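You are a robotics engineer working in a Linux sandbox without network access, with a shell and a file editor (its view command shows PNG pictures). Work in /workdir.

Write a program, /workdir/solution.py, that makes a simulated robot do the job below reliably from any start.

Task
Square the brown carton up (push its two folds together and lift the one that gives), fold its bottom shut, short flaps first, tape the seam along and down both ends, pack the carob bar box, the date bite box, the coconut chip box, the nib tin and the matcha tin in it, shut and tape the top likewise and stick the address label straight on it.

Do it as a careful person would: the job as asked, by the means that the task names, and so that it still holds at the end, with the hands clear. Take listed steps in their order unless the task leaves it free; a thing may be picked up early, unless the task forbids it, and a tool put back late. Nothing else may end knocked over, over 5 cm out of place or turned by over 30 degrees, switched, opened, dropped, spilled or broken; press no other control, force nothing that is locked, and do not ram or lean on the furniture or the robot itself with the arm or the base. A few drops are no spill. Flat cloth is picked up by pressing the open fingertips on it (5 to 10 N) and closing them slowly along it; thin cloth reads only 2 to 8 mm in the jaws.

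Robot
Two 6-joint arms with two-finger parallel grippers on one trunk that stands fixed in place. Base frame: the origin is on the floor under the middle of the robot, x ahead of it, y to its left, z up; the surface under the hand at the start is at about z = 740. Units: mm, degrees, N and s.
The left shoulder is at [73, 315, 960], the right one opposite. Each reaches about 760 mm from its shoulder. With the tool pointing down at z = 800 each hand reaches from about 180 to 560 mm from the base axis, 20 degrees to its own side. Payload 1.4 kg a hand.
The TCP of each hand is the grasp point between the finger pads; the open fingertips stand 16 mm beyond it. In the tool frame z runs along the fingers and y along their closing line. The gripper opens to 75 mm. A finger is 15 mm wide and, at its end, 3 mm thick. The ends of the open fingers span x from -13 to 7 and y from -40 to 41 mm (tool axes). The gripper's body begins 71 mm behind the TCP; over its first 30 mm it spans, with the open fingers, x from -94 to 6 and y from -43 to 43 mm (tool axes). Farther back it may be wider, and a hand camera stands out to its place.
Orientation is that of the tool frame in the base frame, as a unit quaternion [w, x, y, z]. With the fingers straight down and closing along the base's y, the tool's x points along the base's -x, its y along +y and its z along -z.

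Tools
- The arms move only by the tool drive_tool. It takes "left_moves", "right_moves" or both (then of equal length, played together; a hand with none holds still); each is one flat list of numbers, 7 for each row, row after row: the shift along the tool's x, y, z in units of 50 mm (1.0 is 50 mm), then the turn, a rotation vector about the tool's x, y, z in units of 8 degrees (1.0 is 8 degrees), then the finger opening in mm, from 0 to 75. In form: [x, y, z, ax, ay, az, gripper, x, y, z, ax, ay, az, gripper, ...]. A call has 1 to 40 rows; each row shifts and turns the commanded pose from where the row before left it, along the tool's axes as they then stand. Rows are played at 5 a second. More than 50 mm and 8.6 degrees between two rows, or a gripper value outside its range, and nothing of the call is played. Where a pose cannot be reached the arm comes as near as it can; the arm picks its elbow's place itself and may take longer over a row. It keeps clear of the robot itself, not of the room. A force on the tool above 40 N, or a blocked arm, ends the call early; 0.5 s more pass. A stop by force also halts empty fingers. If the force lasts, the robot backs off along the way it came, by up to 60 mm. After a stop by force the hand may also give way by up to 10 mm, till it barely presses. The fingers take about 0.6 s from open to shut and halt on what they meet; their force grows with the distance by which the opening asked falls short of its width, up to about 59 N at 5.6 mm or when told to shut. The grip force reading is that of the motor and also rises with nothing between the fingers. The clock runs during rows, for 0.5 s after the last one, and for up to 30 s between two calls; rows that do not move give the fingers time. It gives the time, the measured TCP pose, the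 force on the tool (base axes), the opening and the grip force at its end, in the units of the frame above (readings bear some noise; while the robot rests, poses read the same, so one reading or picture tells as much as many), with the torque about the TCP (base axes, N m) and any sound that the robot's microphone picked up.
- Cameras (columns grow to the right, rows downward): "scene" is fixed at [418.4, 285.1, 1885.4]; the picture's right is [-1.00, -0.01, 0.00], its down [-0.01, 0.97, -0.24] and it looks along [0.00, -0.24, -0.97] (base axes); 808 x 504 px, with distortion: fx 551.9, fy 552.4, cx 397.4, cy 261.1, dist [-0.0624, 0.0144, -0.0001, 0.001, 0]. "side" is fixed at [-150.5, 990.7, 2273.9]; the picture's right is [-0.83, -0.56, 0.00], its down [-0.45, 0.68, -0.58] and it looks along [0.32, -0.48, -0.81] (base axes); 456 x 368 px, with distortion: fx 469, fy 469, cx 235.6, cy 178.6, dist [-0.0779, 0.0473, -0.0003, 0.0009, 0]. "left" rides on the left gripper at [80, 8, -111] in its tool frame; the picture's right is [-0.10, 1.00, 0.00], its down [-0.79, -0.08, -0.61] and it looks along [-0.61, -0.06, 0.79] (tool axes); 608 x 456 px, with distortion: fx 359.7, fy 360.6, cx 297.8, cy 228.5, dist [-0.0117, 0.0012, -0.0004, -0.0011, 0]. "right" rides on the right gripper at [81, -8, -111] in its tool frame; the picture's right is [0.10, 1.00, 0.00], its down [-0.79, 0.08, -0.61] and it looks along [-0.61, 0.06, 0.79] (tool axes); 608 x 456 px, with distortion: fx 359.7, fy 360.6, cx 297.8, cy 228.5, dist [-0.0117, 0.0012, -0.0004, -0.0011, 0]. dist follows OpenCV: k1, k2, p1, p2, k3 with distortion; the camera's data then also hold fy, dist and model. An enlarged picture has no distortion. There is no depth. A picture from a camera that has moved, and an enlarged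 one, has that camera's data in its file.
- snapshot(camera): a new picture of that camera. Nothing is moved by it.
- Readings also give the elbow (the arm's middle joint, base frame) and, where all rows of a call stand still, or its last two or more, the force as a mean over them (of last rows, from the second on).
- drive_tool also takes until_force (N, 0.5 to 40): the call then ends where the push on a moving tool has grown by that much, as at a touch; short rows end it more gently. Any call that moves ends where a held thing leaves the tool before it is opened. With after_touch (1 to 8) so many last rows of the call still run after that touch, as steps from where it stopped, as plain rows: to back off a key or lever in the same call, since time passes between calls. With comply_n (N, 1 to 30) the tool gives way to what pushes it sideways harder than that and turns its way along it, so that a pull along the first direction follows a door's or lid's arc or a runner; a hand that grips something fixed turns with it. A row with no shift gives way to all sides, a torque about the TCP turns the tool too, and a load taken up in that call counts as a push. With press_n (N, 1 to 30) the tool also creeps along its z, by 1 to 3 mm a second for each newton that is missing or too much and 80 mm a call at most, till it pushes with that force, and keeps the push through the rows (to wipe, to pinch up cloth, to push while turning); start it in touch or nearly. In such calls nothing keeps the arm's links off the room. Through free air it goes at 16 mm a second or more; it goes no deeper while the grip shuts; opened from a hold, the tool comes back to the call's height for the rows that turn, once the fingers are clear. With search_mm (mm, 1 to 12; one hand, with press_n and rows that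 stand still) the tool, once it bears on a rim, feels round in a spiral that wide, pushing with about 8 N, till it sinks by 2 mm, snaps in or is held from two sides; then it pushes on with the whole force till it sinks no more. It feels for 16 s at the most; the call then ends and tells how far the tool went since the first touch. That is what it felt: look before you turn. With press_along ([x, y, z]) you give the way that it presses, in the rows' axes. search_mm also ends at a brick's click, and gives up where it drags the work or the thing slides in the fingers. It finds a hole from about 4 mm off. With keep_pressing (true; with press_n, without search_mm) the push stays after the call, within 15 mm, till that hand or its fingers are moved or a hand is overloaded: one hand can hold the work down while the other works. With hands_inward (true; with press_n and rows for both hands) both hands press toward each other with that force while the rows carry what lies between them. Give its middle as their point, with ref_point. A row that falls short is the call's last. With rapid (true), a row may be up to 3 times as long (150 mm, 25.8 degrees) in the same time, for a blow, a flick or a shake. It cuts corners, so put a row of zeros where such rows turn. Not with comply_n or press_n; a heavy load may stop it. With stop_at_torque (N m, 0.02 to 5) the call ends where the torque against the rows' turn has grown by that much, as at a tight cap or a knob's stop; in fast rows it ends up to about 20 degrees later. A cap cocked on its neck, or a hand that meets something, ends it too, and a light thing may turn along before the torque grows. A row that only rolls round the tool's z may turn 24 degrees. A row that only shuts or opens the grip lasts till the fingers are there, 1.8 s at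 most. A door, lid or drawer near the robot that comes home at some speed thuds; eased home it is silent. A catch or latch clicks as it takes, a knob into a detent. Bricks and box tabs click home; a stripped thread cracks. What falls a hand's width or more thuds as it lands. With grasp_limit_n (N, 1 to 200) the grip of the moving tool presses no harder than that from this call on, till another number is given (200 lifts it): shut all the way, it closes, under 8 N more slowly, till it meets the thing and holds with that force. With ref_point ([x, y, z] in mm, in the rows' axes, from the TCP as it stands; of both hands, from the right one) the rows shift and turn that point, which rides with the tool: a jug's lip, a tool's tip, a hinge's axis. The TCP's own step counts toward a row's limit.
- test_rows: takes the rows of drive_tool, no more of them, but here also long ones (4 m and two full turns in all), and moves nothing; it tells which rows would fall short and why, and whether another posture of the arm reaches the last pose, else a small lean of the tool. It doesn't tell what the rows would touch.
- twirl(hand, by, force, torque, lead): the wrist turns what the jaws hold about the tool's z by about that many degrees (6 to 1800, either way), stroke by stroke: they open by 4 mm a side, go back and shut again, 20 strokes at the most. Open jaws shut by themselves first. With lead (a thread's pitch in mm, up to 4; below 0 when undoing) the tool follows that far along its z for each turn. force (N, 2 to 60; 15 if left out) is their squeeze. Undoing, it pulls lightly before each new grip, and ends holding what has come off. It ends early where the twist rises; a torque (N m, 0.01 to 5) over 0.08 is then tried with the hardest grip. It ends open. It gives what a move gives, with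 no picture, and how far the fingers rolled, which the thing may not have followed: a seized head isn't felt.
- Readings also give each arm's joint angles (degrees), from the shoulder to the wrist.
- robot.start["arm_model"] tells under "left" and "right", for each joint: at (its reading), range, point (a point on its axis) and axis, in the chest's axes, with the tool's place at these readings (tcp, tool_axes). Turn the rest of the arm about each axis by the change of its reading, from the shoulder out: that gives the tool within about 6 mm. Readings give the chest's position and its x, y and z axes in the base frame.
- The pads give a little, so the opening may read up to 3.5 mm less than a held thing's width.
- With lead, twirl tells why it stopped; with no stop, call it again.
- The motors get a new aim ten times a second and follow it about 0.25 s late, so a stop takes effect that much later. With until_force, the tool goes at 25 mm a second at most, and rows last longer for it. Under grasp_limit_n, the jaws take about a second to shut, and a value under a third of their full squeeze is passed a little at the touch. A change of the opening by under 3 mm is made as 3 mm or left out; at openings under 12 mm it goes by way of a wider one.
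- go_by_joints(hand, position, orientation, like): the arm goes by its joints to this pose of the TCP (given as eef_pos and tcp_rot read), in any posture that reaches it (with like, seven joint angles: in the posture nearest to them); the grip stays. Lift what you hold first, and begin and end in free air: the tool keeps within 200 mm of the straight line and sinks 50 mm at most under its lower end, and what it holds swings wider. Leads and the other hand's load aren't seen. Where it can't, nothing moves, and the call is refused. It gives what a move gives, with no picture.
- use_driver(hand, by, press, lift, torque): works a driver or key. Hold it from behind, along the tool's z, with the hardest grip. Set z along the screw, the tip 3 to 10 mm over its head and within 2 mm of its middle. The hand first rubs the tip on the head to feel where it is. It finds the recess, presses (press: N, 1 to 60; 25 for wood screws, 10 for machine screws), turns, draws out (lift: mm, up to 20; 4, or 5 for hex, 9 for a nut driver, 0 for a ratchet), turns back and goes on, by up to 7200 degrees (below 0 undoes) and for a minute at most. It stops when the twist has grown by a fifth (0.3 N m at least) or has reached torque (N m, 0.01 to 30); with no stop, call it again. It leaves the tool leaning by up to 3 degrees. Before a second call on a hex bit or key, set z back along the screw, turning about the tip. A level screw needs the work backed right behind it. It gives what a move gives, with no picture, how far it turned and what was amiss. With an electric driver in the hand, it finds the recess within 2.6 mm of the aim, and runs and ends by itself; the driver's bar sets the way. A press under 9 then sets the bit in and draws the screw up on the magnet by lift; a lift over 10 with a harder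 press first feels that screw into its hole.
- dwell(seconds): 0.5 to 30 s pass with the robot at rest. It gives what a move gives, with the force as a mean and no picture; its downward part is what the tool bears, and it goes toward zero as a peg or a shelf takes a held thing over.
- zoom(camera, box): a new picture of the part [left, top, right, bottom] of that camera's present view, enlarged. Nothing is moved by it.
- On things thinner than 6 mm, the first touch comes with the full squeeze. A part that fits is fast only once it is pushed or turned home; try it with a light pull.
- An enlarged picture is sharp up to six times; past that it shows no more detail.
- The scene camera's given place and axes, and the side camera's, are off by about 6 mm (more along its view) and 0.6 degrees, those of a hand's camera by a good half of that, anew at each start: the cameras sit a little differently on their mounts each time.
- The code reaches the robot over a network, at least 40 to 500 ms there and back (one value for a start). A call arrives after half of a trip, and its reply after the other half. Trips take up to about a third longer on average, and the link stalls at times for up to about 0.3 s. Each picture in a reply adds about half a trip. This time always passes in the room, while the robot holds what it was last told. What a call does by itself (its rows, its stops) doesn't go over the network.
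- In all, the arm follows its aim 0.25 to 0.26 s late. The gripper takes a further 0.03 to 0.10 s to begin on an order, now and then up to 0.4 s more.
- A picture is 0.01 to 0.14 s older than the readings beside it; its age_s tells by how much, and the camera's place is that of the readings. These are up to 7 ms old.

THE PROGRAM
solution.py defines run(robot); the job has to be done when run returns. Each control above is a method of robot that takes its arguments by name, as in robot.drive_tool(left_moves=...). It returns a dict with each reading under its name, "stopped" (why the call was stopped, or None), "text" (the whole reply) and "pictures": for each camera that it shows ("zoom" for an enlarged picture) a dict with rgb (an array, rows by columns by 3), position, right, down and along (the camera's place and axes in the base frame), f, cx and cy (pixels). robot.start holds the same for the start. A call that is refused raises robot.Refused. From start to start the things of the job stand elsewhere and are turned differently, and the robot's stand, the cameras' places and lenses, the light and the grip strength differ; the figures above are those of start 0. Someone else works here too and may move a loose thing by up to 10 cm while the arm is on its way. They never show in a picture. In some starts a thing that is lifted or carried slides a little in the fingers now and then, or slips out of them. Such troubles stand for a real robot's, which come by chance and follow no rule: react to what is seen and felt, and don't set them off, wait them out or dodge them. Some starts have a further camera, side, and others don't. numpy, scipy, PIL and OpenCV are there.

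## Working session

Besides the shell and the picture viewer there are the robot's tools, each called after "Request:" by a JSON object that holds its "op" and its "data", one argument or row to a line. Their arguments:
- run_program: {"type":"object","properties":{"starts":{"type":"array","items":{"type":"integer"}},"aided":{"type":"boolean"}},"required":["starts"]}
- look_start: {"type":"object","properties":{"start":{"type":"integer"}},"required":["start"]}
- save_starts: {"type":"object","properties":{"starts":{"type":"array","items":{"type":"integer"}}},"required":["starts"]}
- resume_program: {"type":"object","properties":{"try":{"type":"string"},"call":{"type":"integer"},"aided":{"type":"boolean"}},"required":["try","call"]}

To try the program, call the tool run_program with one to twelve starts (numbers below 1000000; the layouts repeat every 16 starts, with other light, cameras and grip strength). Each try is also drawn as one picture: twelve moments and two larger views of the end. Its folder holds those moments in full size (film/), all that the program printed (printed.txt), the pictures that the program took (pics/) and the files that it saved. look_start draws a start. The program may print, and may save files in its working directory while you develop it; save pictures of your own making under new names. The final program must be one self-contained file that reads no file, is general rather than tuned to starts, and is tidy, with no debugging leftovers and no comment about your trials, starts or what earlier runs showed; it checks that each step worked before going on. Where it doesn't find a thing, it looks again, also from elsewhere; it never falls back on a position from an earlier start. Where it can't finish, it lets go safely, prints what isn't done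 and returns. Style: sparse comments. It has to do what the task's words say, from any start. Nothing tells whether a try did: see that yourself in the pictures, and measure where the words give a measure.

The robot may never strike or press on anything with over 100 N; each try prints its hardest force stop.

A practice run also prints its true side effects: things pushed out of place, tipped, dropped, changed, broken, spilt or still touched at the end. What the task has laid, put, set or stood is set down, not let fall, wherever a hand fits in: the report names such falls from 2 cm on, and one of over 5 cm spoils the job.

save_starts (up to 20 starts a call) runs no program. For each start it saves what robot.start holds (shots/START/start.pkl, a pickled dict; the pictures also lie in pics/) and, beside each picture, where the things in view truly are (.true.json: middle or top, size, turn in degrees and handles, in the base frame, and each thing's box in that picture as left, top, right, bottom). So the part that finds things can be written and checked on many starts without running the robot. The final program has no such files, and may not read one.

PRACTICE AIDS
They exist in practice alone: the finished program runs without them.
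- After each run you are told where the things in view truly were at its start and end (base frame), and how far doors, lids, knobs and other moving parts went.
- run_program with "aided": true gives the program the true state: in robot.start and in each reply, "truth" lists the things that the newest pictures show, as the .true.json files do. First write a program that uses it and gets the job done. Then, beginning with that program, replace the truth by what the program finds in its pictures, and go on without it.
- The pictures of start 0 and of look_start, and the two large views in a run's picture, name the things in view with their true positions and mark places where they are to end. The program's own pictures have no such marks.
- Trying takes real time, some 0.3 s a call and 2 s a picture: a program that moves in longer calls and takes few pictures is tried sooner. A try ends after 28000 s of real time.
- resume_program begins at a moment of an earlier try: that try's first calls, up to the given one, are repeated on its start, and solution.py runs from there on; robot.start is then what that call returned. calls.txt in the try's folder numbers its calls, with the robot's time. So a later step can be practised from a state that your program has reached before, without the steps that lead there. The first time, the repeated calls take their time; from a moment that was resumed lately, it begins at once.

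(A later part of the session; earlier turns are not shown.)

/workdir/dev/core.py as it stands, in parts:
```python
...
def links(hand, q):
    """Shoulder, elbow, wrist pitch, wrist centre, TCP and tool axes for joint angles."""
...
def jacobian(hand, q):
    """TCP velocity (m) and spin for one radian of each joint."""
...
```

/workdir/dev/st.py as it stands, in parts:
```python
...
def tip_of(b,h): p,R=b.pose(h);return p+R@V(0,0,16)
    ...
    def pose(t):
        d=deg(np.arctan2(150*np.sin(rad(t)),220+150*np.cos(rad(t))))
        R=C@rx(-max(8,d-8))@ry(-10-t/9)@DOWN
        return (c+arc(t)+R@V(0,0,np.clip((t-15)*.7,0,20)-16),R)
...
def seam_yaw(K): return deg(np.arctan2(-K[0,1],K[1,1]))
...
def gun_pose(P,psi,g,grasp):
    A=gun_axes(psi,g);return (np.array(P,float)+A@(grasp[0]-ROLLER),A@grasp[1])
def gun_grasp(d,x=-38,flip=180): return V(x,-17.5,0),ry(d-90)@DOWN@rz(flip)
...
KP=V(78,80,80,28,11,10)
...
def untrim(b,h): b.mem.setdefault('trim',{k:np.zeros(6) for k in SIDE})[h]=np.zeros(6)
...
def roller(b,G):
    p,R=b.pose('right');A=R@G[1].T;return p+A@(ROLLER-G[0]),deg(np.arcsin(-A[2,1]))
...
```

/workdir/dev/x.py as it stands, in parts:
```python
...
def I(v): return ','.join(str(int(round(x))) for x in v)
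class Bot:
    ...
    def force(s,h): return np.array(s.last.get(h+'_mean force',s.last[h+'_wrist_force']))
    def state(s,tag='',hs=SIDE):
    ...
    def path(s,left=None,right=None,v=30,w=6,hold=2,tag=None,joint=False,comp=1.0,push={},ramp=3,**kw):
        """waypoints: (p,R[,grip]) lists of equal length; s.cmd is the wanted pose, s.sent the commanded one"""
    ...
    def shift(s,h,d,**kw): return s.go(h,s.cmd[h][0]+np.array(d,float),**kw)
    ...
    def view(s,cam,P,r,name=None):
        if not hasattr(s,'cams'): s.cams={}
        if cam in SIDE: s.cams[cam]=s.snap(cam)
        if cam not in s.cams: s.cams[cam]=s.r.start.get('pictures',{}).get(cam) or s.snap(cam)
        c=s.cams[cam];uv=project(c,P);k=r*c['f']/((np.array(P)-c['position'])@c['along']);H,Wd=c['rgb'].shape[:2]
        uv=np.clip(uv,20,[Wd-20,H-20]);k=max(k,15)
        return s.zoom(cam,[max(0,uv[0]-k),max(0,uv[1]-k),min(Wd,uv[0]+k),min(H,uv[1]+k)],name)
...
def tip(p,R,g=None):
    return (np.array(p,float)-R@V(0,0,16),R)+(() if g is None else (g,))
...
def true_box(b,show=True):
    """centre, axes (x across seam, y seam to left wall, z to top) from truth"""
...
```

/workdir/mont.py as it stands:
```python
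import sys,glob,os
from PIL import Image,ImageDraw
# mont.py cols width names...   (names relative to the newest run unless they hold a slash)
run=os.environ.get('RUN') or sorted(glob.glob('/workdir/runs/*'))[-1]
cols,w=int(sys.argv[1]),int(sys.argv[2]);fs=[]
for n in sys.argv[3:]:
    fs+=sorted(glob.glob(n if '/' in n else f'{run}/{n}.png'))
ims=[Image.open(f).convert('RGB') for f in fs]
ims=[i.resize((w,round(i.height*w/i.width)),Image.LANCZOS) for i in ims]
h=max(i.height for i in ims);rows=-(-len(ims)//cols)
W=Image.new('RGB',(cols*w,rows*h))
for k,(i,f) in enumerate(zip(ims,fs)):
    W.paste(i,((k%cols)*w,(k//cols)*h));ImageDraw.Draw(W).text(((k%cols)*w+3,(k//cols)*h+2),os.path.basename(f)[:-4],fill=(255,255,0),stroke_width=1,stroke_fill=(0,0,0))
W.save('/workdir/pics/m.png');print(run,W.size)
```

View /workdir/pics/m.png

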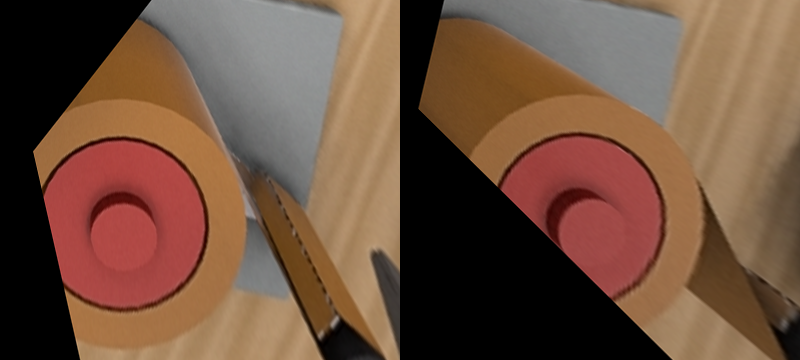

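```bash
cd /workdir; cat > solution.py <<'E'
import sys;sys.path.insert(0,'/workdir/dev')
from st import *
def run(robot):
    b=Bot(robot);G=gun_grasp(80,-38);c=V(473,-19,865);yaw=60
    t=rz(yaw)[:,1];P=lambda y,z:V(c[0],c[1],919+z)+t*y
    def go(y,z,g,F):
        W=gun_pose(P(y,z),yaw+90,g,G);arm=P(y,z)-W[0];F=F*t
        b.path(right=[W],push={'right':np.r_[F+V(0,0,4),np.cross(arm/1000,F)]},v=5,w=3,hold=1)
        p,g=roller(b,G);print(I(rz(-yaw)@(p-P(0,0))),round(g),''.join(re.findall('heard: (.*)',b.last['text'])))
    for g in(-50,-43,-36,-29): go(140,-62,g,-5)
    b.view('side',P(130,-40),100,'a')
    for y in (150,160,170,185,200): go(y,-62,-29,0)
    b.view('side',P(130,-40),100,'b');true_box(b)
E
```

```text
(no output)
```

Request:
{"op": "resume_program", "data": {
  "try": "056_start9",
  "call": 228,
  "aided": true
}}

```text
start 9: the program ran to its end; ended at 302 s after 13 calls; force stops 0; side effects: parcel back bottom is still touched; tape gun is still touched; picture: runs/057_start9/film.png
truly, at the start (base frame, mm): brown carton middle [396.0, -24.0, 742.0], turned -99.0 degrees; carob bar box middle [319.0, 270.0, 764.0], turned -92.0 degrees; brown carton inside top [352.0, -18.0, 818.0], turned -99.0 degrees; date bite box middle [399.0, 267.0, 766.0], turned -92.0 degrees; coconut chip box middle [474.0, 265.0, 766.0], turned -92.0 degrees; nib tin middle [547.0, 308.0, 767.0], turned -92.0 degrees; matcha tin middle [544.0, 218.0, 767.0], turned -92.0 degrees; address label middle [749.0, -386.0, 815.0], turned -64.0 degrees; brown carton front bottom flap middle [308.0, -11.0, 742.0], turned to 0.0 degrees (shut 90.0, open 0.0); brown carton left bottom flap middle [317.0, 23.0, 748.0], turned to 0.0 degrees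 (shut 90.0, open 0.0); brown carton back bottom flap middle [285.0, -159.0, 751.0], turned to 0.0 degrees (shut 90.0, open 0.0); brown carton left wall middle [401.0, 10.0, 748.0], turned to 2.0 degrees (shut 90.0, open 0.0); brown carton back wall middle [373.0, -172.0, 751.0], turned to 178.0 degrees (shut 90.0, open 0.0); brown carton front top flap middle [484.0, -38.0, 742.0], turned to 0.0 degrees (shut 90.0, open 0.0); brown carton left top flap middle [485.0, -3.0, 748.0], turned to 0.0 degrees (shut 90.0, open 0.0); brown carton back top flap middle [461.0, -186.0, 751.0], turned to 0.0 degrees (shut 90.0, open 0.0)
truly, at the end (base frame, mm): brown carton middle [430.0, -84.0, 866.0], turned -27.0 degrees; carob bar box middle [319.0, 270.0, 764.0], turned -92.0 degrees; brown carton inside top [465.0, -15.0, 911.0], turned -27.0 degrees; date bite box middle [399.0, 267.0, 766.0], turned -92.0 degrees; coconut chip box middle [474.0, 265.0, 766.0], turned -92.0 degrees; nib tin middle [547.0, 308.0, 767.0], turned -92.0 degrees; matcha tin middle [544.0, 218.0, 767.0], turned -92.0 degrees; address label middle [749.0, -386.0, 815.0], turned -64.0 degrees; brown carton back bottom flap middle [484.0, 18.0, 917.0], turned to 90.3 degrees (shut 90.0, open 0.0); red tape gun middle [281.0, 87.0, 990.0], turned -31.0 degrees; brown carton back wall middle [501.0, 52.0, 866.0], turned to 90.8 degrees (shut 90.0, open 0.0); brown carton right bottom flap middle [531.0, -49.0, 912.0], turned to 91.3 degrees (shut 90.0, open 0.0); brown carton left bottom flap middle [400.0, 18.0, 913.0], turned to 90.1 degrees (shut 90.0, open 0.0); brown carton front bottom flap middle [447.0, -50.0, 917.0], turned to 90.3 degrees (shut 90.0, open 0.0); brown carton right wall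 middle [565.0, -67.0, 866.0], turned to 89.2 degrees (shut 90.0, open 0.0); brown carton left wall middle [366.0, 35.0, 866.0], turned to 89.2 degrees (shut 90.0, open 0.0)
truly, parts that move: brown carton front bottom flap turns from 90 (shut) to 0 (open) degrees: 0 at the start, 0 to 90.3 on the way, 90.3 at the end; brown carton left bottom flap turns from 90 (shut) to 0 (open) degrees: 0 at the start, 0 to 90.1 on the way, 90.1 at the end; brown carton back bottom flap turns from 90 (shut) to 0 (open) degrees: 0 at the start, 0 to 90.3 on the way, 90.3 at the end; brown carton left wall turns from 90 (shut) to 0 (open) degrees: 2 at the start, 2 to 89.3 on the way, 89.2 at the end; brown carton back wall turns from 90 (shut) to 0 (open) degrees: 178 at the start, 90.7 to 178 on the way, 90.8 at the end; brown carton front top flap turns from 90 (shut) to 0 (open) degrees: 0 at the start, 0 to 0 on the way, 0 at the end; brown carton left top flap turns from 90 (shut) to 0 (open) degrees: 0 at the start, 0 to 1.3 on the way, 1.3 at the end; brown carton back top flap turns from 90 (shut) to 0 (open) degrees: 0 at the start, 0 to 0 on the way, 0 at the end
resumed at 226 err 0.7
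4,134,-60 -50 
0,134,-63 -43 
0,135,-61 -37 snap
8,138,-51 -30 
-1,150,-60 -28 
-4,160,-66 -28 
-5,168,-68 -29 
-7,183,-73 -29 
-7,198,-73 -28 
    box 465,-16,865 seam 63 roll 0 top [   0    0 -100] n 8 bb90 fb90 lb90 rb91 lw89 rw89
```

```bash
cd /workdir; cat > solution.py <<'E'
import sys;sys.path.insert(0,'/workdir/dev')
from st import *
def run(robot):
    b=Bot(robot);h='left'
    untrim(b,h);b.go(h,push={h:V(0,0,0)},hold=2);b.shift(h,V(0,60,60),hold=0)
    b.shift('right',V(0,-120,90),hold=0)
    O=V(545,135,740);az=deg(np.arctan2(135-300,485));C=rz(az);n=C[:,1]
    for name,R,g,x in (('45 open',ry(-45),30,60),('45 shut',ry(-45),0,60),('15 open',ry(-15),30,0),('15 shut',ry(-15),0,0),('side',rx(-25)@ry(-25),0,10),('30 shut',ry(-30),0,30)):
        R=C@R@DOWN;P=O+C@V(x,0,0)
        b.path(left=[tip(P+UP*150,R,g)],hold=0);b.path(left=[tip(P+UP*25,R)],hold=0);b.path(left=[tip(P-UP*3,R)],v=6,hold=0)
        b.go(h,push={h:V(0,0,-20)},ramp=4,hold=4);p0=tip_of(b,h);o=[]
        for f in range(2,22,2):
            b.go(h,push={h:V(0,0,-20)-n*f},ramp=1,hold=1);d=-(tip_of(b,h)-p0)@n;o.append(d)
            if d>12:break
        print(name,I(p0-P),I(o))
        b.go(h,push={h:V(0,0,-20)},ramp=2,hold=1);b.go(h,push={h:V(0,0,0)},ramp=2,hold=1);b.shift(h,UP*60,hold=0)
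E
```

```text
(no output)
```

Request:
{"op": "resume_program", "data": {
  "try": "057_start9",
  "call": 239,
  "aided": true
}}

```text
start 9: the program ran to its end; ended at 426 s after 102 calls; force stops 1, the hardest at 41 N; side effects: tape gun is still touched; picture: runs/058_start9/film.png
truly, at the start (base frame, mm): brown carton middle [396.0, -24.0, 742.0], turned -99.0 degrees; carob bar box middle [319.0, 270.0, 764.0], turned -92.0 degrees; brown carton inside top [352.0, -18.0, 818.0], turned -99.0 degrees; date bite box middle [399.0, 267.0, 766.0], turned -92.0 degrees; coconut chip box middle [474.0, 265.0, 766.0], turned -92.0 degrees; nib tin middle [547.0, 308.0, 767.0], turned -92.0 degrees; matcha tin middle [544.0, 218.0, 767.0], turned -92.0 degrees; address label middle [749.0, -386.0, 815.0], turned -64.0 degrees; brown carton front bottom flap middle [308.0, -11.0, 742.0], turned to 0.0 degrees (shut 90.0, open 0.0); brown carton left bottom flap middle [317.0, 23.0, 748.0], turned to 0.0 degrees (shut 90.0, open 0.0); brown carton back bottom flap middle [285.0, -159.0, 751.0], turned to 0.0 degrees (shut 90.0, open 0.0); brown carton left wall middle [401.0, 10.0, 748.0], turned to 2.0 degrees (shut 90.0, open 0.0); brown carton back wall middle [373.0, -172.0, 751.0], turned to 178.0 degrees (shut 90.0, open 0.0); brown carton front top flap middle [484.0, -38.0, 742.0], turned to 0.0 degrees (shut 90.0, open 0.0); brown carton left top flap middle [485.0, -3.0, 748.0], turned to 0.0 degrees (shut 90.0, open 0.0); brown carton back top flap middle [461.0, -186.0, 751.0], turned to 0.0 degrees (shut 90.0, open 0.0)
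truly, at the end (base frame, mm): brown carton middle [431.0, -80.0, 866.0], turned -26.0 degrees; carob bar box middle [319.0, 270.0, 764.0], turned -92.0 degrees; brown carton inside top [465.0, -11.0, 911.0], turned -26.0 degrees; date bite box middle [399.0, 267.0, 766.0], turned -92.0 degrees; coconut chip box middle [474.0, 265.0, 766.0], turned -92.0 degrees; nib tin middle [547.0, 308.0, 767.0], turned -92.0 degrees; matcha tin middle [544.0, 218.0, 767.0], turned -92.0 degrees; address label middle [749.0, -386.0, 815.0], turned -64.0 degrees; red tape gun middle [271.0, -35.0, 1056.0], turned -39.0 degrees; brown carton back top flap middle [500.0, 57.0, 778.0], turned to -0.3 degrees (shut 90.0, open 0.0); brown carton back wall middle [500.0, 57.0, 866.0], turned to 90.8 degrees (shut 90.0, open 0.0); brown carton back bottom flap middle [483.0, 23.0, 917.0], turned to 90.3 degrees (shut 90.0, open 0.0); brown carton right top flap middle [566.0, -61.0, 782.0], turned to -0.1 degrees (shut 90.0, open 0.0); brown carton right wall middle [566.0, -61.0, 866.0], turned to 89.2 degrees (shut 90.0, open 0.0); snack board middle [429.0, 266.0, 744.0], turned -92.0 degrees; brown carton right bottom flap middle [532.0, -44.0, 912.0], turned to 91.3 degrees (shut 90.0, open 0.0)
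truly, parts that move: brown carton front bottom flap turns from 90 (shut) to 0 (open) degrees: 0 at the start, 0 to 90.3 on the way, 90.2 at the end; brown carton left bottom flap turns from 90 (shut) to 0 (open) degrees: 0 at the start, 0 to 90.1 on the way, 90.1 at the end; brown carton back bottom flap turns from 90 (shut) to 0 (open) degrees: 0 at the start, 0 to 90.3 on the way, 90.3 at the end; brown carton left wall turns from 90 (shut) to 0 (open) degrees: 2 at the start, 2 to 89.2 on the way, 89.2 at the end; brown carton back wall turns from 90 (shut) to 0 (open) degrees: 178 at the start, 90.8 to 178 on the way, 90.8 at the end; brown carton front top flap turns from 90 (shut) to 0 (open) degrees: 0 at the start, 0 to 0 on the way, 0 at the end; brown carton left top flap turns from 90 (shut) to 0 (open) degrees: 0 at the start, 0 to 1.3 on the way, 1.3 at the end; brown carton back top flap turns from 90 (shut) to 0 (open) degrees: 0 at the start, -0.3 to 0 on the way, -0.3 at the end
resumed at 236 err 1.4
45 open -6,4,-3 4,5,6,7,9,10,11,12
[stopped] #267 | l 584,108,756 e0,0,0 r1 F-6,12,22 w2 STOP stopped in row 2 (left hand): the force on the tool passed its limit at 41 N (the readings are from after the stop); the commanded pose is now the mea
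45 shut -7,2,-4 2,3,5,6,7,8,9,10,13
15 open -9,4,-4 3,5,6,7,8,9,10,11,12,13
15 shut -8,3,-5 2,4,5,6,7,8,9,10,11,12
side -10,4,-2 1,2,3,4,6,7,8,9,10,11
30 shut -12,4,-7 2,3,4,5,6,7,8,9,11,12
```

```bash
cd /workdir; cat > solution.py <<'E'
import sys;sys.path.insert(0,'/workdir/dev')
from st import *
def run(robot):
    b=Bot(robot);h='left';s=1
    b.shift(h,V(0,60,160),hold=0)
    for name,R,g,D in (('45 open',ry(-45),60,20),('45 shut',ry(-45),0,20),('30 open',ry(-30),60,20),('45 open',ry(-45),60,6)):
        c,K=true_box(b,False);P=V(c[0],c[1],919)+rz(seam_yaw(K))@V(0,40,0);C=rz(seam_yaw(K)-90);n=C[:,1]*s;s=-s
        R=C@R@DOWN
        b.path(left=[tip(P+UP*50,R,g)],hold=0);b.path(left=[tip(P+UP*20,R)],hold=0);b.path(left=[tip(P-UP*3,R)],v=6,hold=0)
        b.go(h,push={h:V(0,0,-D)},ramp=4,hold=4);p0=tip_of(b,h);o=[]
        for f in range(2,22,2):
            b.go(h,push={h:V(0,0,-D)+C[:,0]*f*s},ramp=1,hold=1);d=(tip_of(b,h)-p0)@C[:,0]*s;o.append(d)
            if d>14:break
        print(name,I(p0-P),I(o),'box',I(C.T@(true_box(b,False)[0]-c)*s))
        b.go(h,push={h:V(0,0,-D)},ramp=2,hold=1);b.go(h,push={h:V(0,0,0)},ramp=2,hold=1);b.shift(h,UP*40,hold=0)
E
tail -1 runs/058_start9/calls.txt
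```

```text
341 425.7 s drive_tool
```

Request:
{"op": "resume_program", "data": {
  "try": "058_start9",
  "call": 341,
  "aided": true
}}

```text
start 9: the program ran to its end; ended at 500 s after 83 calls; force stops 1, the hardest at 41 N; side effects: tape gun is still touched; picture: runs/059_start9/film.png
truly, at the start (base frame, mm): brown carton middle [396.0, -24.0, 742.0], turned -99.0 degrees; carob bar box middle [319.0, 270.0, 764.0], turned -92.0 degrees; brown carton inside top [352.0, -18.0, 818.0], turned -99.0 degrees; date bite box middle [399.0, 267.0, 766.0], turned -92.0 degrees; coconut chip box middle [474.0, 265.0, 766.0], turned -92.0 degrees; nib tin middle [547.0, 308.0, 767.0], turned -92.0 degrees; matcha tin middle [544.0, 218.0, 767.0], turned -92.0 degrees; address label middle [749.0, -386.0, 815.0], turned -64.0 degrees; brown carton front bottom flap middle [308.0, -11.0, 742.0], turned to 0.0 degrees (shut 90.0, open 0.0); brown carton left bottom flap middle [317.0, 23.0, 748.0], turned to 0.0 degrees (shut 90.0, open 0.0); brown carton back bottom flap middle [285.0, -159.0, 751.0], turned to 0.0 degrees (shut 90.0, open 0.0); brown carton left wall middle [401.0, 10.0, 748.0], turned to 2.0 degrees (shut 90.0, open 0.0); brown carton back wall middle [373.0, -172.0, 751.0], turned to 178.0 degrees (shut 90.0, open 0.0); brown carton front top flap middle [484.0, -38.0, 742.0], turned to 0.0 degrees (shut 90.0, open 0.0); brown carton left top flap middle [485.0, -3.0, 748.0], turned to 0.0 degrees (shut 90.0, open 0.0); brown carton back top flap middle [461.0, -186.0, 751.0], turned to 0.0 degrees (shut 90.0, open 0.0)
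truly, at the end (base frame, mm): brown carton middle [456.0, -99.0, 866.0], turned -26.0 degrees; carob bar box middle [319.0, 270.0, 764.0], turned -92.0 degrees; brown carton inside top [490.0, -30.0, 911.0], turned -26.0 degrees; date bite box middle [399.0, 267.0, 766.0], turned -92.0 degrees; coconut chip box middle [474.0, 265.0, 766.0], turned -92.0 degrees; nib tin middle [547.0, 308.0, 767.0], turned -92.0 degrees; matcha tin middle [544.0, 218.0, 767.0], turned -92.0 degrees; address label middle [749.0, -386.0, 815.0], turned -64.0 degrees; brown carton left bottom flap middle [424.0, 1.0, 913.0], turned to 90.3 degrees (shut 90.0, open 0.0); red tape gun middle [271.0, -35.0, 1054.0], turned -40.0 degrees; brown carton back bottom flap middle [508.0, 4.0, 917.0], turned to 90.3 degrees (shut 90.0, open 0.0); brown carton front bottom flap middle [473.0, -65.0, 917.0], turned to 90.3 degrees (shut 90.0, open 0.0); brown carton left wall middle [390.0, 18.0, 866.0], turned to 89.2 degrees (shut 90.0, open 0.0); brown carton back wall middle [525.0, 38.0, 866.0], turned to 90.8 degrees (shut 90.0, open 0.0); brown carton right bottom flap middle [557.0, -62.0, 912.0], turned to 91.3 degrees (shut 90.0, open 0.0); brown carton left top flap middle [391.0, 18.0, 782.0], turned to 1.3 degrees (shut 90.0, open 0.0)
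truly, parts that move: brown carton front bottom flap turns from 90 (shut) to 0 (open) degrees: 0 at the start, 0 to 90.3 on the way, 90.3 at the end; brown carton left bottom flap turns from 90 (shut) to 0 (open) degrees: 0 at the start, 0 to 90.6 on the way, 90.3 at the end; brown carton back bottom flap turns from 90 (shut) to 0 (open) degrees: 0 at the start, 0 to 90.4 on the way, 90.3 at the end; brown carton left wall turns from 90 (shut) to 0 (open) degrees: 2 at the start, 2 to 89.2 on the way, 89.2 at the end; brown carton back wall turns from 90 (shut) to 0 (open) degrees: 178 at the start, 90.8 to 178 on the way, 90.8 at the end; brown carton front top flap turns from 90 (shut) to 0 (open) degrees: 0 at the start, 0 to 0 on the way, 0 at the end; brown carton left top flap turns from 90 (shut) to 0 (open) degrees: 0 at the start, 0 to 1.3 on the way, 1.3 at the end; brown carton back top flap turns from 90 (shut) to 0 (open) degrees: 0 at the start, -0.3 to 0 on the way, -0.1 at the end
resumed at 338 err 0.8
45 open 23,-15,2 0,1,1,2,3,5,7,9,13,13 box -9,0,0
45 shut 23,-17,3 2,4,6,8,9,11,12,14,14 box 9,-2,0
30 open -4,0,-6 0,0,1,2,3,3,3,4,4,4 box -4,2,0
45 open 14,-8,8 2,4,5,7,9,9,11,13,14 box 9,-1,0
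```

```bash
cd /workdir; ls runs/059_start9/film; python mont.py 3 560 runs/059_start9/film/0[1-4]*.png runs/059_start9/film/0[78]*.png; sed -n '1,14p' runs/059_start9/calls.txt | cut -c1-200; tail -84 runs/059_start9/calls.txt | head -12
```

```text
00_302s.png
01_319s.png
02_354s.png
03_374s.png
04_394s.png
05_428s.png
06_444s.png
07_461s.png
08_465s.png
09_480s.png
10_497s.png
11_500s.png
/workdir/runs/059_start9 (1680, 700)
1 1.2 s go_by_joints
2 2.6 s go_by_joints
3 2.6 s snapshot
4 5.0 s drive_tool
5 6.8 s drive_tool
6 8.4 s drive_tool
7 10.4 s drive_tool
8 11.3 s drive_tool
9 13.5 s drive_tool
10 15.3 s drive_tool
11 17.1 s drive_tool
12 18.7 s drive_tool
13 20.2 s drive_tool
14 22.0 s drive_tool
341 425.7 s drive_tool
342 427.5 s drive_tool
343 427.6 s snapshot
344 427.7 s snapshot
345 429.9 s drive_tool
346 430.7 s drive_tool
347 432.1 s drive_tool
348 433.7 s drive_tool
349 434.7 s drive_tool
350 435.7 s drive_tool
351 436.7 s drive_tool
352 437.6 s drive_tool
```

View /workdir/pics/m.png

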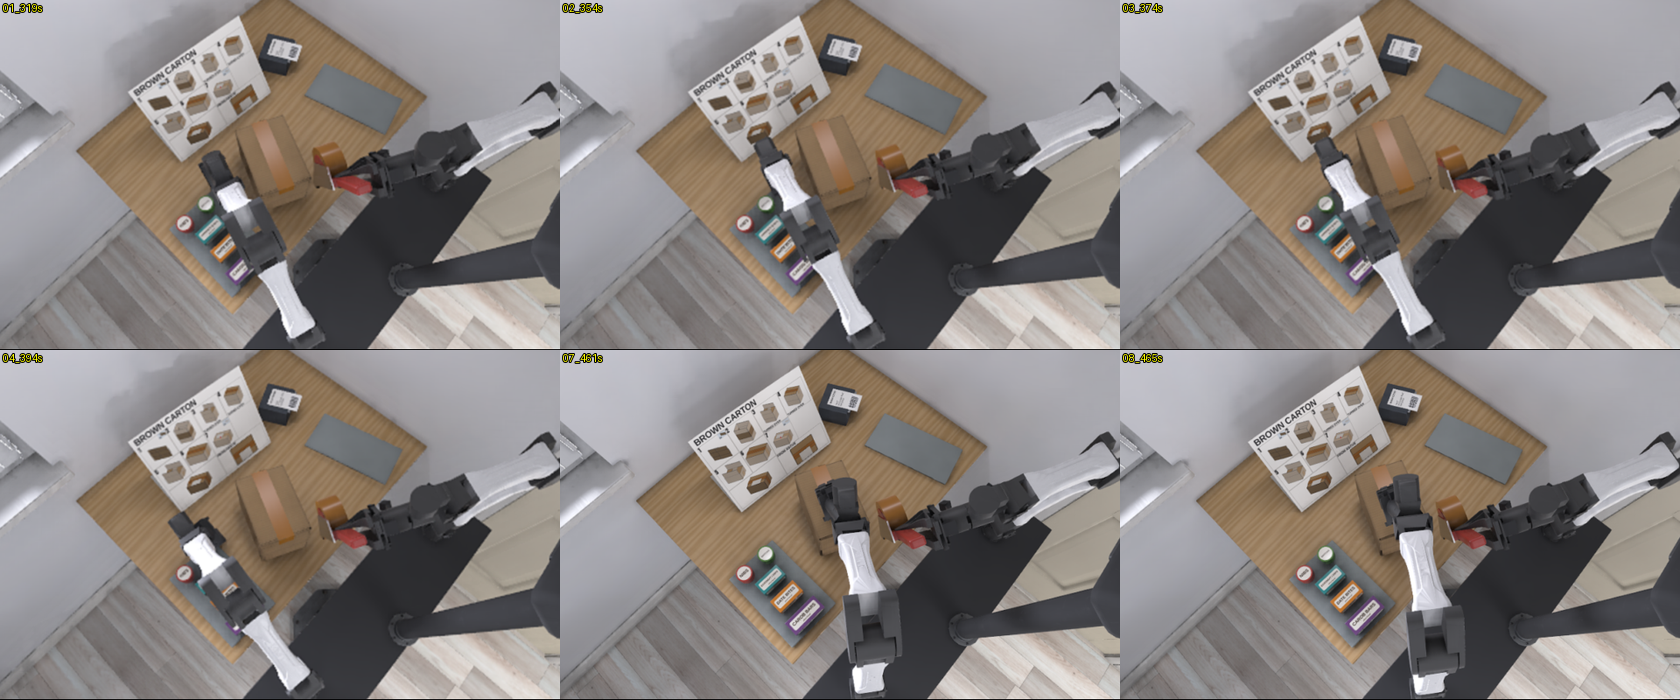

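```bash
cd /workdir; cat > /tmp/g.py <<'E'
import sys;sys.path.insert(0,'/workdir/dev')
from st import *
for tilt in(45,30):
    P=V(465,-11,919)+rz(64)@V(0,40,0);R=rz(-26)@ry(-tilt)@DOWN;p,R=tip(P,R);q=ik('left',p,R)[0];print(q)
    for D in(0,6,20):
        ff=deg(jacobian('left',q).T@V(0,0,-D,0,0,0)/KP);L=links('left',q+ff);print(D,ff,L[4],'cam',L[4]+L[5]@V(80,0,-111),'elbow',L[1])
import pickle
f=open('runs/059_start9/state.pkl','rb')
for i in range(8):
    k,v=pickle.load(f);print(v[4],V(*k[1]),v[0]['left'][0],v[1]['left'][0])
E
python /tmp/g.py
```

```text
[ 41.7  14.7 108.2  13.1 101.   11.2]
0 [0. 0. 0. 0. 0. 0.] [418.9  11.5 930.3] cam [297.5  70.7 952.2] elbow [ 125.   242.  1215.3]
6 [ 0.   1.9  1.6  1.7 -0.5 -0. ] [406.2  20.8 902.2] cam [287.2  79.2 935.9] elbow [ 131.3  236.5 1213. ]
20 [ 0.   6.3  5.3  5.5 -1.8 -0. ] [371.3  47.2 843.8] cam [260.8 101.  904. ] elbow [ 145.6  223.7 1206.4]
[40.1 25.6 86.1 39.1 97.  12.2]
0 [0. 0. 0. 0. 0. 0.] [421.9  10.  932.9] cam [309.7  64.7 989. ] elbow [ 162.5  213.8 1198.2]
6 [ 0.   1.9  1.4  1.  -0.3 -0. ] [412.1  17.2 909.1] cam [303.7  69.4 974.3] elbow [ 168.5  208.8 1194.3]
20 [ 0.   6.4  4.7  3.3 -1.  -0. ] [385.4  36.9 858.7] cam [287.9  81.8 943.6] elbow [ 182.1  197.3 1184.1]
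339 [574.2 187.7 960.1] [565.8 187.9 970.9] [566.1 189.  976.1]
342 [415.2  14.  969.7] [419.5  11.2 980.3] [417.8  11.5 984.7]
343 [414.6  15.1 941.5] [419.5  11.2 950.3] [417.6  11.8 938.1]
344 [427.2   6.6 939.3] [419.5  11.2 927.3] [417.   12.3 915.2]
345 [441.1  -2.7 931. ] [419.5  11.2 927.3] [367.4  50.1 830.4]
346 [440.7  -3.1 930.8] [419.5  11.2 927.3] [361.8  52.7 827.2]
347 [439.9  -3.6 930.3] [419.5  11.2 927.3] [356.1  55.3 824.2]
348 [439.3  -3.2 930.1] [419.5  11.2 927.3] [350.5  58.  821.3]
```

```bash
cd /workdir; cat > /tmp/g.py <<'E'
import sys;sys.path.insert(0,'/workdir/dev')
from st import *
import pickle,glob
print(glob.glob('runs/059_start9/*'))
f=open('runs/059_start9/state.pkl','rb')
for i in range(5):
    k,v=pickle.load(f);qs=ik('left',*v[1]['left'])[0];qc=ik('left',*v[0]['left'])[0];print(v[4],qc,qs-qc,v[2]['left'])
E
python /tmp/g.py
cat > solution.py <<'E'
import sys;sys.path.insert(0,'/workdir/dev')
from st import *
def run(robot):
    b=Bot(robot);h='left'
    def show(n):
        q=np.array(b.last['left_joint angles'])[[0,1,3,4,5,6]] ;qs=ik(h,*b.sent[h])[0];qm=ik(h,*b.pose(h))[0]
        print(n,I(tip_of(b,h)-P),'F',I(C.T@b.force(h)),'dq',qs-qm,'w',np.linalg.solve(jacobian(h,qm).T,rad(qs-qm)*KP),'box',I(true_box(b,False)[0]-c))
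    c,K=true_box(b,False);P=V(c[0],c[1],919)+rz(seam_yaw(K))@V(0,40,0);C=rz(seam_yaw(K)-90);R=C@ry(-45)@DOWN
    b.path(left=[tip(P+UP*50,R,60)],hold=0);show('a');b.path(left=[tip(P+UP*20,R)]);show('b');b.path(left=[tip(P+UP*8,R)],v=4);show('c')
    for D in(4,8,12,16,20):b.go(h,push={h:V(0,0,-D)},ramp=1,hold=2);show(D)
    b.view('side',P,150,'a');b.view('scene',P,150,'b')
E
```

```text
['runs/059_start9/state.pkl', 'runs/059_start9/film', 'runs/059_start9/calls.txt', 'runs/059_start9/solution.py', 'runs/059_start9/printed.txt', 'runs/059_start9/pics', 'runs/059_start9/film.png']
339 [11.9 39.2 56.2 54.8 86.6 -6. ] [-0.3 -0.1 -0.9  0.7 -0.6 -0.5] [-1.  -0.1 -1.   1.  -1.  -1. ]
342 [ 41.6  12.3  99.6  24.1 100.7  10.9] [ 0.3 -1.1  0.9 -0.7  0.6  0.5] [ 1. -1.  1. -1.  1.  1.]
343 [ 41.6  13.5 105.   17.5 100.7  10.9] [ 0.3  1.1  0.9 -0.7  0.6  0.5] [ 1.  1.  1. -1.  1.  1.]
344 [ 41.6  15.  108.6  12.4 100.7  10.9] [ 0.3  1.1  0.9 -0.7  0.6  0.5] [ 1.  1.  1. -1.  1.  1.]
345 [ 41.6  15.  108.6  12.4 100.7  10.9] [ 0.3  7.4  6.2  4.8 -1.1  0.5] [ 1.  1.  1. -1.  1.  1.]
```

Request:
{"op": "resume_program", "data": {
  "try": "059_start9",
  "call": 342,
  "aided": true
}}

```text
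start 9: the program ran to its end; ended at 441 s after 30 calls; force stops 0; side effects: parcel back bottom is still touched; parcel front bottom is still touched; tape gun is still touched; picture: runs/060_start9/film.png
truly, at the start (base frame, mm): brown carton middle [396.0, -24.0, 742.0], turned -99.0 degrees; carob bar box middle [319.0, 270.0, 764.0], turned -92.0 degrees; brown carton inside top [352.0, -18.0, 818.0], turned -99.0 degrees; date bite box middle [399.0, 267.0, 766.0], turned -92.0 degrees; coconut chip box middle [474.0, 265.0, 766.0], turned -92.0 degrees; nib tin middle [547.0, 308.0, 767.0], turned -92.0 degrees; matcha tin middle [544.0, 218.0, 767.0], turned -92.0 degrees; address label middle [749.0, -386.0, 815.0], turned -64.0 degrees; brown carton front bottom flap middle [308.0, -11.0, 742.0], turned to 0.0 degrees (shut 90.0, open 0.0); brown carton left bottom flap middle [317.0, 23.0, 748.0], turned to 0.0 degrees (shut 90.0, open 0.0); brown carton back bottom flap middle [285.0, -159.0, 751.0], turned to 0.0 degrees (shut 90.0, open 0.0); brown carton left wall middle [401.0, 10.0, 748.0], turned to 2.0 degrees (shut 90.0, open 0.0); brown carton back wall middle [373.0, -172.0, 751.0], turned to 178.0 degrees (shut 90.0, open 0.0); brown carton front top flap middle [484.0, -38.0, 742.0], turned to 0.0 degrees (shut 90.0, open 0.0); brown carton left top flap middle [485.0, -3.0, 748.0], turned to 0.0 degrees (shut 90.0, open 0.0); brown carton back top flap middle [461.0, -186.0, 751.0], turned to 0.0 degrees (shut 90.0, open 0.0)
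truly, at the end (base frame, mm): brown carton middle [437.0, -85.0, 866.0], turned -26.0 degrees; carob bar box middle [319.0, 270.0, 764.0], turned -92.0 degrees; brown carton inside top [471.0, -15.0, 911.0], turned -26.0 degrees; date bite box middle [399.0, 267.0, 766.0], turned -92.0 degrees; coconut chip box middle [474.0, 265.0, 766.0], turned -92.0 degrees; nib tin middle [547.0, 308.0, 767.0], turned -92.0 degrees; matcha tin middle [544.0, 218.0, 767.0], turned -92.0 degrees; address label middle [749.0, -386.0, 815.0], turned -64.0 degrees; brown carton left bottom flap middle [405.0, 16.0, 913.0], turned to 90.1 degrees (shut 90.0, open 0.0); brown carton back bottom flap middle [489.0, 19.0, 917.0], turned to 90.3 degrees (shut 90.0, open 0.0); brown carton front bottom flap middle [454.0, -50.0, 917.0], turned to 90.3 degrees (shut 90.0, open 0.0); red tape gun middle [271.0, -35.0, 1056.0], turned -40.0 degrees; brown carton left wall middle [371.0, 33.0, 866.0], turned to 89.2 degrees (shut 90.0, open 0.0); brown carton back wall middle [506.0, 53.0, 866.0], turned to 90.8 degrees (shut 90.0, open 0.0); brown carton right bottom flap middle [538.0, -47.0, 912.0], turned to 91.3 degrees (shut 90.0, open 0.0); brown carton right wall middle [572.0, -64.0, 866.0], turned to 89.2 degrees (shut 90.0, open 0.0)
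truly, parts that move: brown carton front bottom flap turns from 90 (shut) to 0 (open) degrees: 0 at the start, 0 to 90.3 on the way, 90.3 at the end; brown carton left bottom flap turns from 90 (shut) to 0 (open) degrees: 0 at the start, 0 to 90.1 on the way, 90.1 at the end; brown carton back bottom flap turns from 90 (shut) to 0 (open) degrees: 0 at the start, 0 to 90.3 on the way, 90.3 at the end; brown carton left wall turns from 90 (shut) to 0 (open) degrees: 2 at the start, 2 to 89.2 on the way, 89.2 at the end; brown carton back wall turns from 90 (shut) to 0 (open) degrees: 178 at the start, 90.8 to 178 on the way, 90.8 at the end; brown carton front top flap turns from 90 (shut) to 0 (open) degrees: 0 at the start, 0 to 0 on the way, 0 at the end; brown carton left top flap turns from 90 (shut) to 0 (open) degrees: 0 at the start, 0 to 1.3 on the way, 1.3 at the end; brown carton back top flap turns from 90 (shut) to 0 (open) degrees: 0 at the start, -0.3 to 0 on the way, -0.2 at the end
resumed at 339 err 0.2
a -4,1,40 F 8,0,2 dq [ 0.5 -1.9  0.6 -1.4  1.9  0.7] w [-12.1   7.7  -3.8  -2.1  -3.6   0. ] box 0,0,0
b -1,0,12 F 0,0,3 dq [ 0.5  0.1  1.  -1.2  1.4  0.5] w [-6.6  2.9 -6.5 -1.3 -2.6  0.1] box 0,0,0
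c 2,-3,10 F 0,0,6 dq [ 0.4  0.8  1.4 -0.7  1.1  0.2] w [-5.3  2.5 -8.  -1.2 -2.3  0.1] box 4,-3,0
4 3,-3,8 F 0,0,11 dq [0.4 2.1 1.7 2.  0.7 0.3] w [-1.2 -1.6 -6.2  0.4 -0.2  0.4] box 6,-4,0
8 3,-3,7 F -2,0,14 dq [0.4 3.3 2.6 3.3 0.3 0.2] w [-0.4 -2.3 -9.1  0.6  0.2  0.4] box 6,-4,0
12 3,-3,6 F -3,0,17 dq [ 0.3  4.7  3.1  5.1 -0.1  0.4] w [ 3.2 -5.5 -9.8  1.6  1.6  0.6] box 6,-4,0
16 14,-10,5 F -2,0,17 dq [ 0.3  4.8  3.5 10.9 -1.2  0.6] w [ 3.5 -6.8 -0.6  3.9  5.4  1.1] box 6,-4,0
20 16,-13,4 F -2,0,16 dq [ 0.2  5.5  4.5 13.4 -1.5  1. ] w [ 2.1 -5.5 -1.1  4.2  6.1  1.1] box 6,-4,0
```

```bash
cd /workdir; python - <<'E'
import pickle
p,T,L=pickle.load(open('runs/060_start9/a.pkl','rb'));print(L['text'][:1500])
E
python mont.py 2 500 a b
```

```text
time_s: 440.1
left_eef_pos: [435.0, -1.3, 933.7]
left_tcp_rot: [0.409, 0.205, 0.883, -0.102]
left_wrist_force: [-0.6, 1.6, 16.2]
left_mean force: [-1.43, 0.94, 16.38]
left_ft_torque: [0.26, -0.09, -0.05]
left_gripper_width: 59.5
left_finger_force: 0.0
left_joint angles: [41.7, 16.1, 0.0, 108.6, 6.3, 101.1, 10.5]
left_elbow: [129.9, 238.3, 1214.1]
right_eef_pos: [245.5, -17.8, 1084.7]
right_tcp_rot: [0.586, -0.535, 0.59, 0.15]
right_wrist_force: [-0.9, -0.6, -4.3]
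right_mean force: [-0.28, -0.08, -3.92]
right_ft_torque: [0.13, 0.08, -0.02]
right_gripper_width: 21.8
right_finger_force: 56.9
right_joint angles: [63.0, -35.7, 0.0, 136.6, 4.8, 96.1, -26.1]
right_elbow: [-1.0, -419.0, 1173.9]
left joints allow a turn about the tool's z of: [130.0, -110.0]
chest position: [-0.2, 0.1, 959.9]
chest axes: [[1.0, 0.0, 0.0002], [0.0, 1.0, 0.0], [-0.0002, 0.0, 1.0]]
stops so far: 1, the hardest at 41 N
/workdir/runs/060_start9 (1000, 409)
```

View /workdir/pics/m.png

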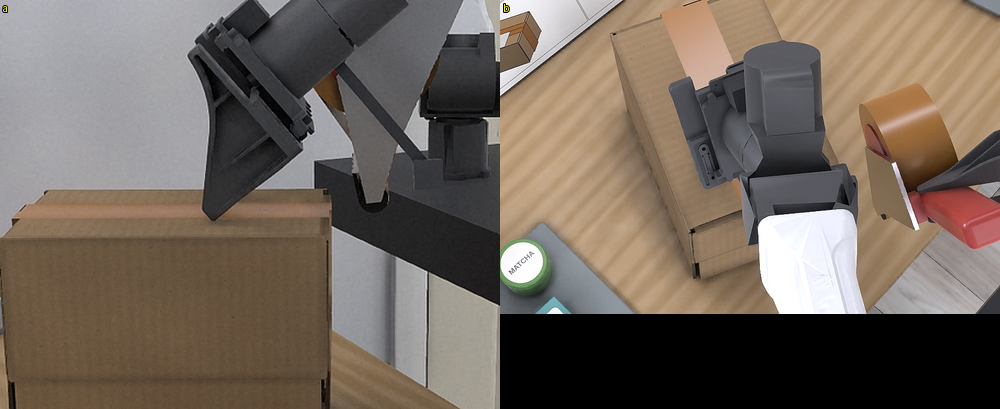

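```bash
cd /workdir; cat > solution.py <<'E'
import sys;sys.path.insert(0,'/workdir/dev')
from st import *
def run(robot):
    b=Bot(robot);h='left';n=[0]
    def show(s):
        qs=ik(h,*b.sent[h])[0];qm=ik(h,*b.pose(h))[0]
        print(n[0],s,I(C.T@(tip_of(b,h)-P)),'F',I(C.T@b.force(h)),'dq',qs-qm,'box',I(C.T@(true_box(b,False)[0]-c)));b.view('side',P+UP*15,45,'z%02d'%n[0]);n[0]+=1
    for tilt in (45,22):
        c,K=true_box(b,False);P=V(c[0],c[1],919)+rz(seam_yaw(K))@V(0,40,0);C=rz(seam_yaw(K)-90);R=C@ry(-tilt)@DOWN
        b.path(left=[tip(P+UP*50,R,75)],hold=0);b.path(left=[tip(P+UP*25,R)]);b.path(left=[tip(P+UP*(tilt/4),R)],v=4)
        for H,D in((0,8),(0,20),(20,20),(-15,20)):b.go(h,push={h:C@V(H,0,-D)},ramp=4,hold=4);show((H,D))
        b.go(h,push={h:V(0,0,0)},ramp=3,hold=3);b.shift(h,UP*30)
E
```

```text
(no output)
```

Request:
{"op": "resume_program", "data": {
  "try": "059_start9",
  "call": 342,
  "aided": true
}}

```text
start 9: the program ran to its end; ended at 460 s after 47 calls; force stops 0; side effects: tape gun is still touched; picture: runs/061_start9/film.png
truly, at the start (base frame, mm): brown carton middle [396.0, -24.0, 742.0], turned -99.0 degrees; carob bar box middle [319.0, 270.0, 764.0], turned -92.0 degrees; brown carton inside top [352.0, -18.0, 818.0], turned -99.0 degrees; date bite box middle [399.0, 267.0, 766.0], turned -92.0 degrees; coconut chip box middle [474.0, 265.0, 766.0], turned -92.0 degrees; nib tin middle [547.0, 308.0, 767.0], turned -92.0 degrees; matcha tin middle [544.0, 218.0, 767.0], turned -92.0 degrees; address label middle [749.0, -386.0, 815.0], turned -64.0 degrees; brown carton front bottom flap middle [308.0, -11.0, 742.0], turned to 0.0 degrees (shut 90.0, open 0.0); brown carton left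 bottom flap middle [317.0, 23.0, 748.0], turned to 0.0 degrees (shut 90.0, open 0.0); brown carton back bottom flap middle [285.0, -159.0, 751.0], turned to 0.0 degrees (shut 90.0, open 0.0); brown carton left wall middle [401.0, 10.0, 748.0], turned to 2.0 degrees (shut 90.0, open 0.0); brown carton back wall middle [373.0, -172.0, 751.0], turned to 178.0 degrees (shut 90.0, open 0.0); brown carton front top flap middle [484.0, -38.0, 742.0], turned to 0.0 degrees (shut 90.0, open 0.0); brown carton left top flap middle [485.0, -3.0, 748.0], turned to 0.0 degrees (shut 90.0, open 0.0); brown carton back top flap middle [461.0, -186.0, 751.0], turned to 0.0 degrees (shut 90.0, open 0.0)
truly, at the end (base frame, mm): brown carton middle [458.0, -93.0, 866.0], turned -25.0 degrees; carob bar box middle [319.0, 270.0, 764.0], turned -92.0 degrees; brown carton inside top [491.0, -23.0, 911.0], turned -25.0 degrees; date bite box middle [399.0, 267.0, 766.0], turned -92.0 degrees; coconut chip box middle [474.0, 265.0, 766.0], turned -92.0 degrees; nib tin middle [547.0, 308.0, 767.0], turned -92.0 degrees; matcha tin middle [544.0, 218.0, 767.0], turned -92.0 degrees; address label middle [749.0, -386.0, 815.0], turned -64.0 degrees; brown carton left bottom flap middle [425.0, 8.0, 913.0], turned to 90.0 degrees (shut 90.0, open 0.0); red tape gun middle [271.0, -35.0, 1055.0], turned -40.0 degrees; brown carton back bottom flap middle [509.0, 11.0, 917.0], turned to 90.3 degrees (shut 90.0, open 0.0); brown carton front bottom flap middle [474.0, -58.0, 917.0], turned to 90.3 degrees (shut 90.0, open 0.0); brown carton left wall middle [390.0, 24.0, 866.0], turned to 89.3 degrees (shut 90.0, open 0.0); brown carton back wall middle [525.0, 46.0, 866.0], turned to 90.7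 degrees (shut 90.0, open 0.0); brown carton right bottom flap middle [558.0, -54.0, 912.0], turned to 91.3 degrees (shut 90.0, open 0.0); brown carton left top flap middle [391.0, 24.0, 782.0], turned to 1.2 degrees (shut 90.0, open 0.0)
truly, parts that move: brown carton front bottom flap turns from 90 (shut) to 0 (open) degrees: 0 at the start, 0 to 90.3 on the way, 90.3 at the end; brown carton left bottom flap turns from 90 (shut) to 0 (open) degrees: 0 at the start, 0 to 90.1 on the way, 90 at the end; brown carton back bottom flap turns from 90 (shut) to 0 (open) degrees: 0 at the start, 0 to 90.3 on the way, 90.3 at the end; brown carton left wall turns from 90 (shut) to 0 (open) degrees: 2 at the start, 2 to 89.3 on the way, 89.3 at the end; brown carton back wall turns from 90 (shut) to 0 (open) degrees: 178 at the start, 90.7 to 178 on the way, 90.7 at the end; brown carton front top flap turns from 90 (shut) to 0 (open) degrees: 0 at the start, 0 to 0 on the way, 0 at the end; brown carton left top flap turns from 90 (shut) to 0 (open) degrees: 0 at the start, 0 to 1.3 on the way, 1.2 at the end; brown carton back top flap turns from 90 (shut) to 0 (open) degrees: 0 at the start, -0.3 to 0 on the way, -0.3 at the end
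resumed at 339 err 0.2
0 (0, 8) 0,-1,7 F -3,1,15 dq [0.5 3.4 2.4 2.3 0.6 0.5] box 4,-1,0
1 (0, 20) -1,-1,-1 F -8,1,25 dq [ 0.3  6.8  4.1  7.6 -0.5  0.5] box 5,-1,0
2 (20, 20) 34,8,8 F -5,-1,8 dq [ 0.   3.7  1.6  7.7 -0.2  0.7] box 8,-1,0
3 (-15, 20) 9,-8,1 F 1,0,20 dq [ 0.7  6.4  6.  18.4 -3.5  0.7] box 8,-2,0
4 (0, 8) -5,0,4 F 4,0,12 dq [0.2 1.8 1.5 0.1 0.8 0.6] box 0,0,0
5 (0, 20) -5,0,1 F 0,0,20 dq [0.2 5.7 3.4 1.8 0.5 0.6] box 0,0,0
6 (20, 20) 21,5,3 F -10,0,11 dq [-0.6  4.3  1.4 -3.4  2.9  0.6] box 25,3,0
7 (-15, 20) 14,-1,-1 F 8,1,19 dq [ 1.5  5.6  5.1 14.1 -2.9  0.6] box 25,2,0
```

```bash
cd /workdir; python mont.py 4 260 'z0*'
```

```text
/workdir/runs/061_start9 (1040, 426)
```

View /workdir/pics/m.png

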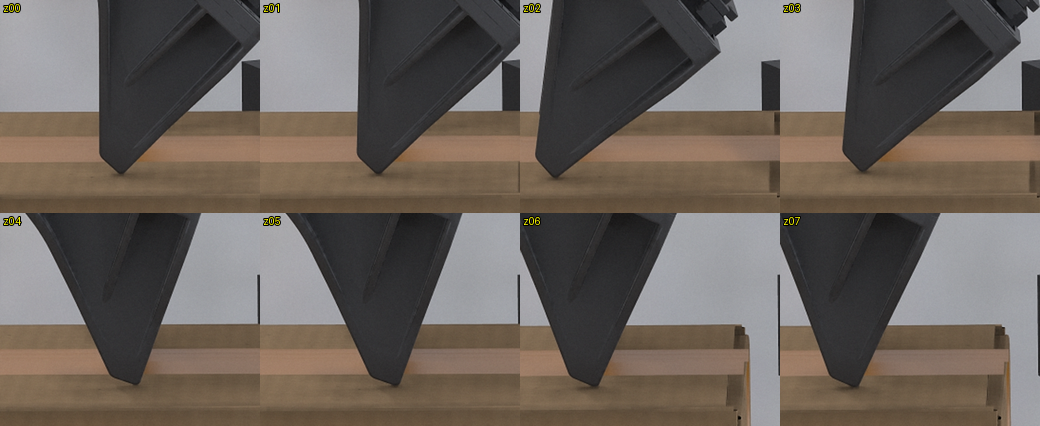

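```bash
cd /workdir; python - <<'E'
import json,glob
import numpy as np
names=set()
for s in range(16):
    T={}
    for f in glob.glob(f'shots/{s}/**/*.true.json',recursive=True):
        for t in json.load(open(f))['things']: T[t['name']]=t
    names|=set(T)
    if s==9:
        for k,t in T.items():
            if 'carton' not in k or 'card' in k: print({a:b for a,b in t.items() if a!='box'})
    o=f'{s:2d}'
    for k in T:
        pass
    for k in ['brown carton','snack board','red tape gun','address label']+[n for n in sorted(T) if 'card' in n or 'feeder' in n or 'gun board' in n]:
        t=T.get(k);o+=f" |{k.split()[-1][:4]} "+(','.join(str(int(x)) for x in t['centre'][:2])+f" {t['yaw']:.0f}" if t else '-')
    print(o)
print([n for n in names if 'carton' not in n])
E
```

```text
 0 |cart - |boar 440,314 -88 |gun - |labe 726,-340 -100
 1 |cart 408,44 -111 |boar - |gun - |labe 671,-341 -76
 2 |cart 495,58 -95 |boar - |gun - |labe 763,-272 -81
 3 |cart 519,74 -88 |boar - |gun - |labe 762,-243 -104
 4 |cart 421,-58 -78 |boar - |gun - |labe 706,-408 -86
 5 |cart 338,24 -76 |boar 328,293 -87 |gun - |labe 627,-322 -104
 6 |cart 360,95 -108 |boar 389,343 -89 |gun - |labe 659,-270 -70
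 7 |cart 467,-21 -70 |boar 429,253 -83 |gun - |labe 753,-364 -94
 8 |cart 444,-37 -101 |boar 437,263 -85 |gun - |labe 740,-357 -85
{'name': 'carob bar box', 'centre': [319.0, 270.0, 764.0], 'size': [120.0, 50.0, 32.0], 'yaw': -92.0, 'tilt': 0, 'foot_top_z': [748.0, 780.0]}
{'name': 'date bite box', 'centre': [399.0, 267.0, 766.0], 'size': [95.0, 48.0, 36.0], 'yaw': -92.0, 'tilt': 0, 'foot_top_z': [748.0, 784.0]}
{'name': 'coconut chip box', 'centre': [474.0, 265.0, 766.0], 'size': [90.0, 45.0, 36.0], 'yaw': -92.0, 'tilt': 0, 'foot_top_z': [748.0, 784.0]}
{'name': 'nib tin', 'centre': [547.0, 308.0, 767.0], 'size': [54.0, 54.0, 38.0], 'yaw': -92.0, 'tilt': 0, 'foot_top_z': [748.0, 786.0]}
{'name': 'matcha tin', 'centre': [544.0, 218.0, 767.0], 'size': [54.0, 54.0, 38.0], 'yaw': -92.0, 'tilt': 0, 'foot_top_z': [748.0, 786.0]}
{'name': 'address label', 'centre': [749.0, -386.0, 815.0], 'size': [76.0, 114.0, 0.0], 'yaw': -64.0, 'tilt': 0, 'foot_top_z': [814.0, 816.0]}
 9 |cart 396,-24 -99 |boar - |gun - |labe 749,-386 -64
10 |cart 339,-28 -88 |boar 342,262 -86 |gun - |labe 610,-352 -108
11 |cart 265,-236 -156 |boar - |gun - |labe 206,-633 -133
12 |cart 361,-111 -66 |boar - |gun - |labe 657,-430 -75
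13 |cart 457,-45 -111 |boar - |gun - |labe 721,-392 -62
14 |cart 274,-226 -114 |boar - |gun - |labe 230,-723 -146
15 |cart 383,9 7 |boar 435,262 -94 |gun - |labe 726,-378 -107
['coconut chip box', 'carob bar box', 'date bite box', 'nib tin', 'matcha tin', 'address label', 'snack board']
```

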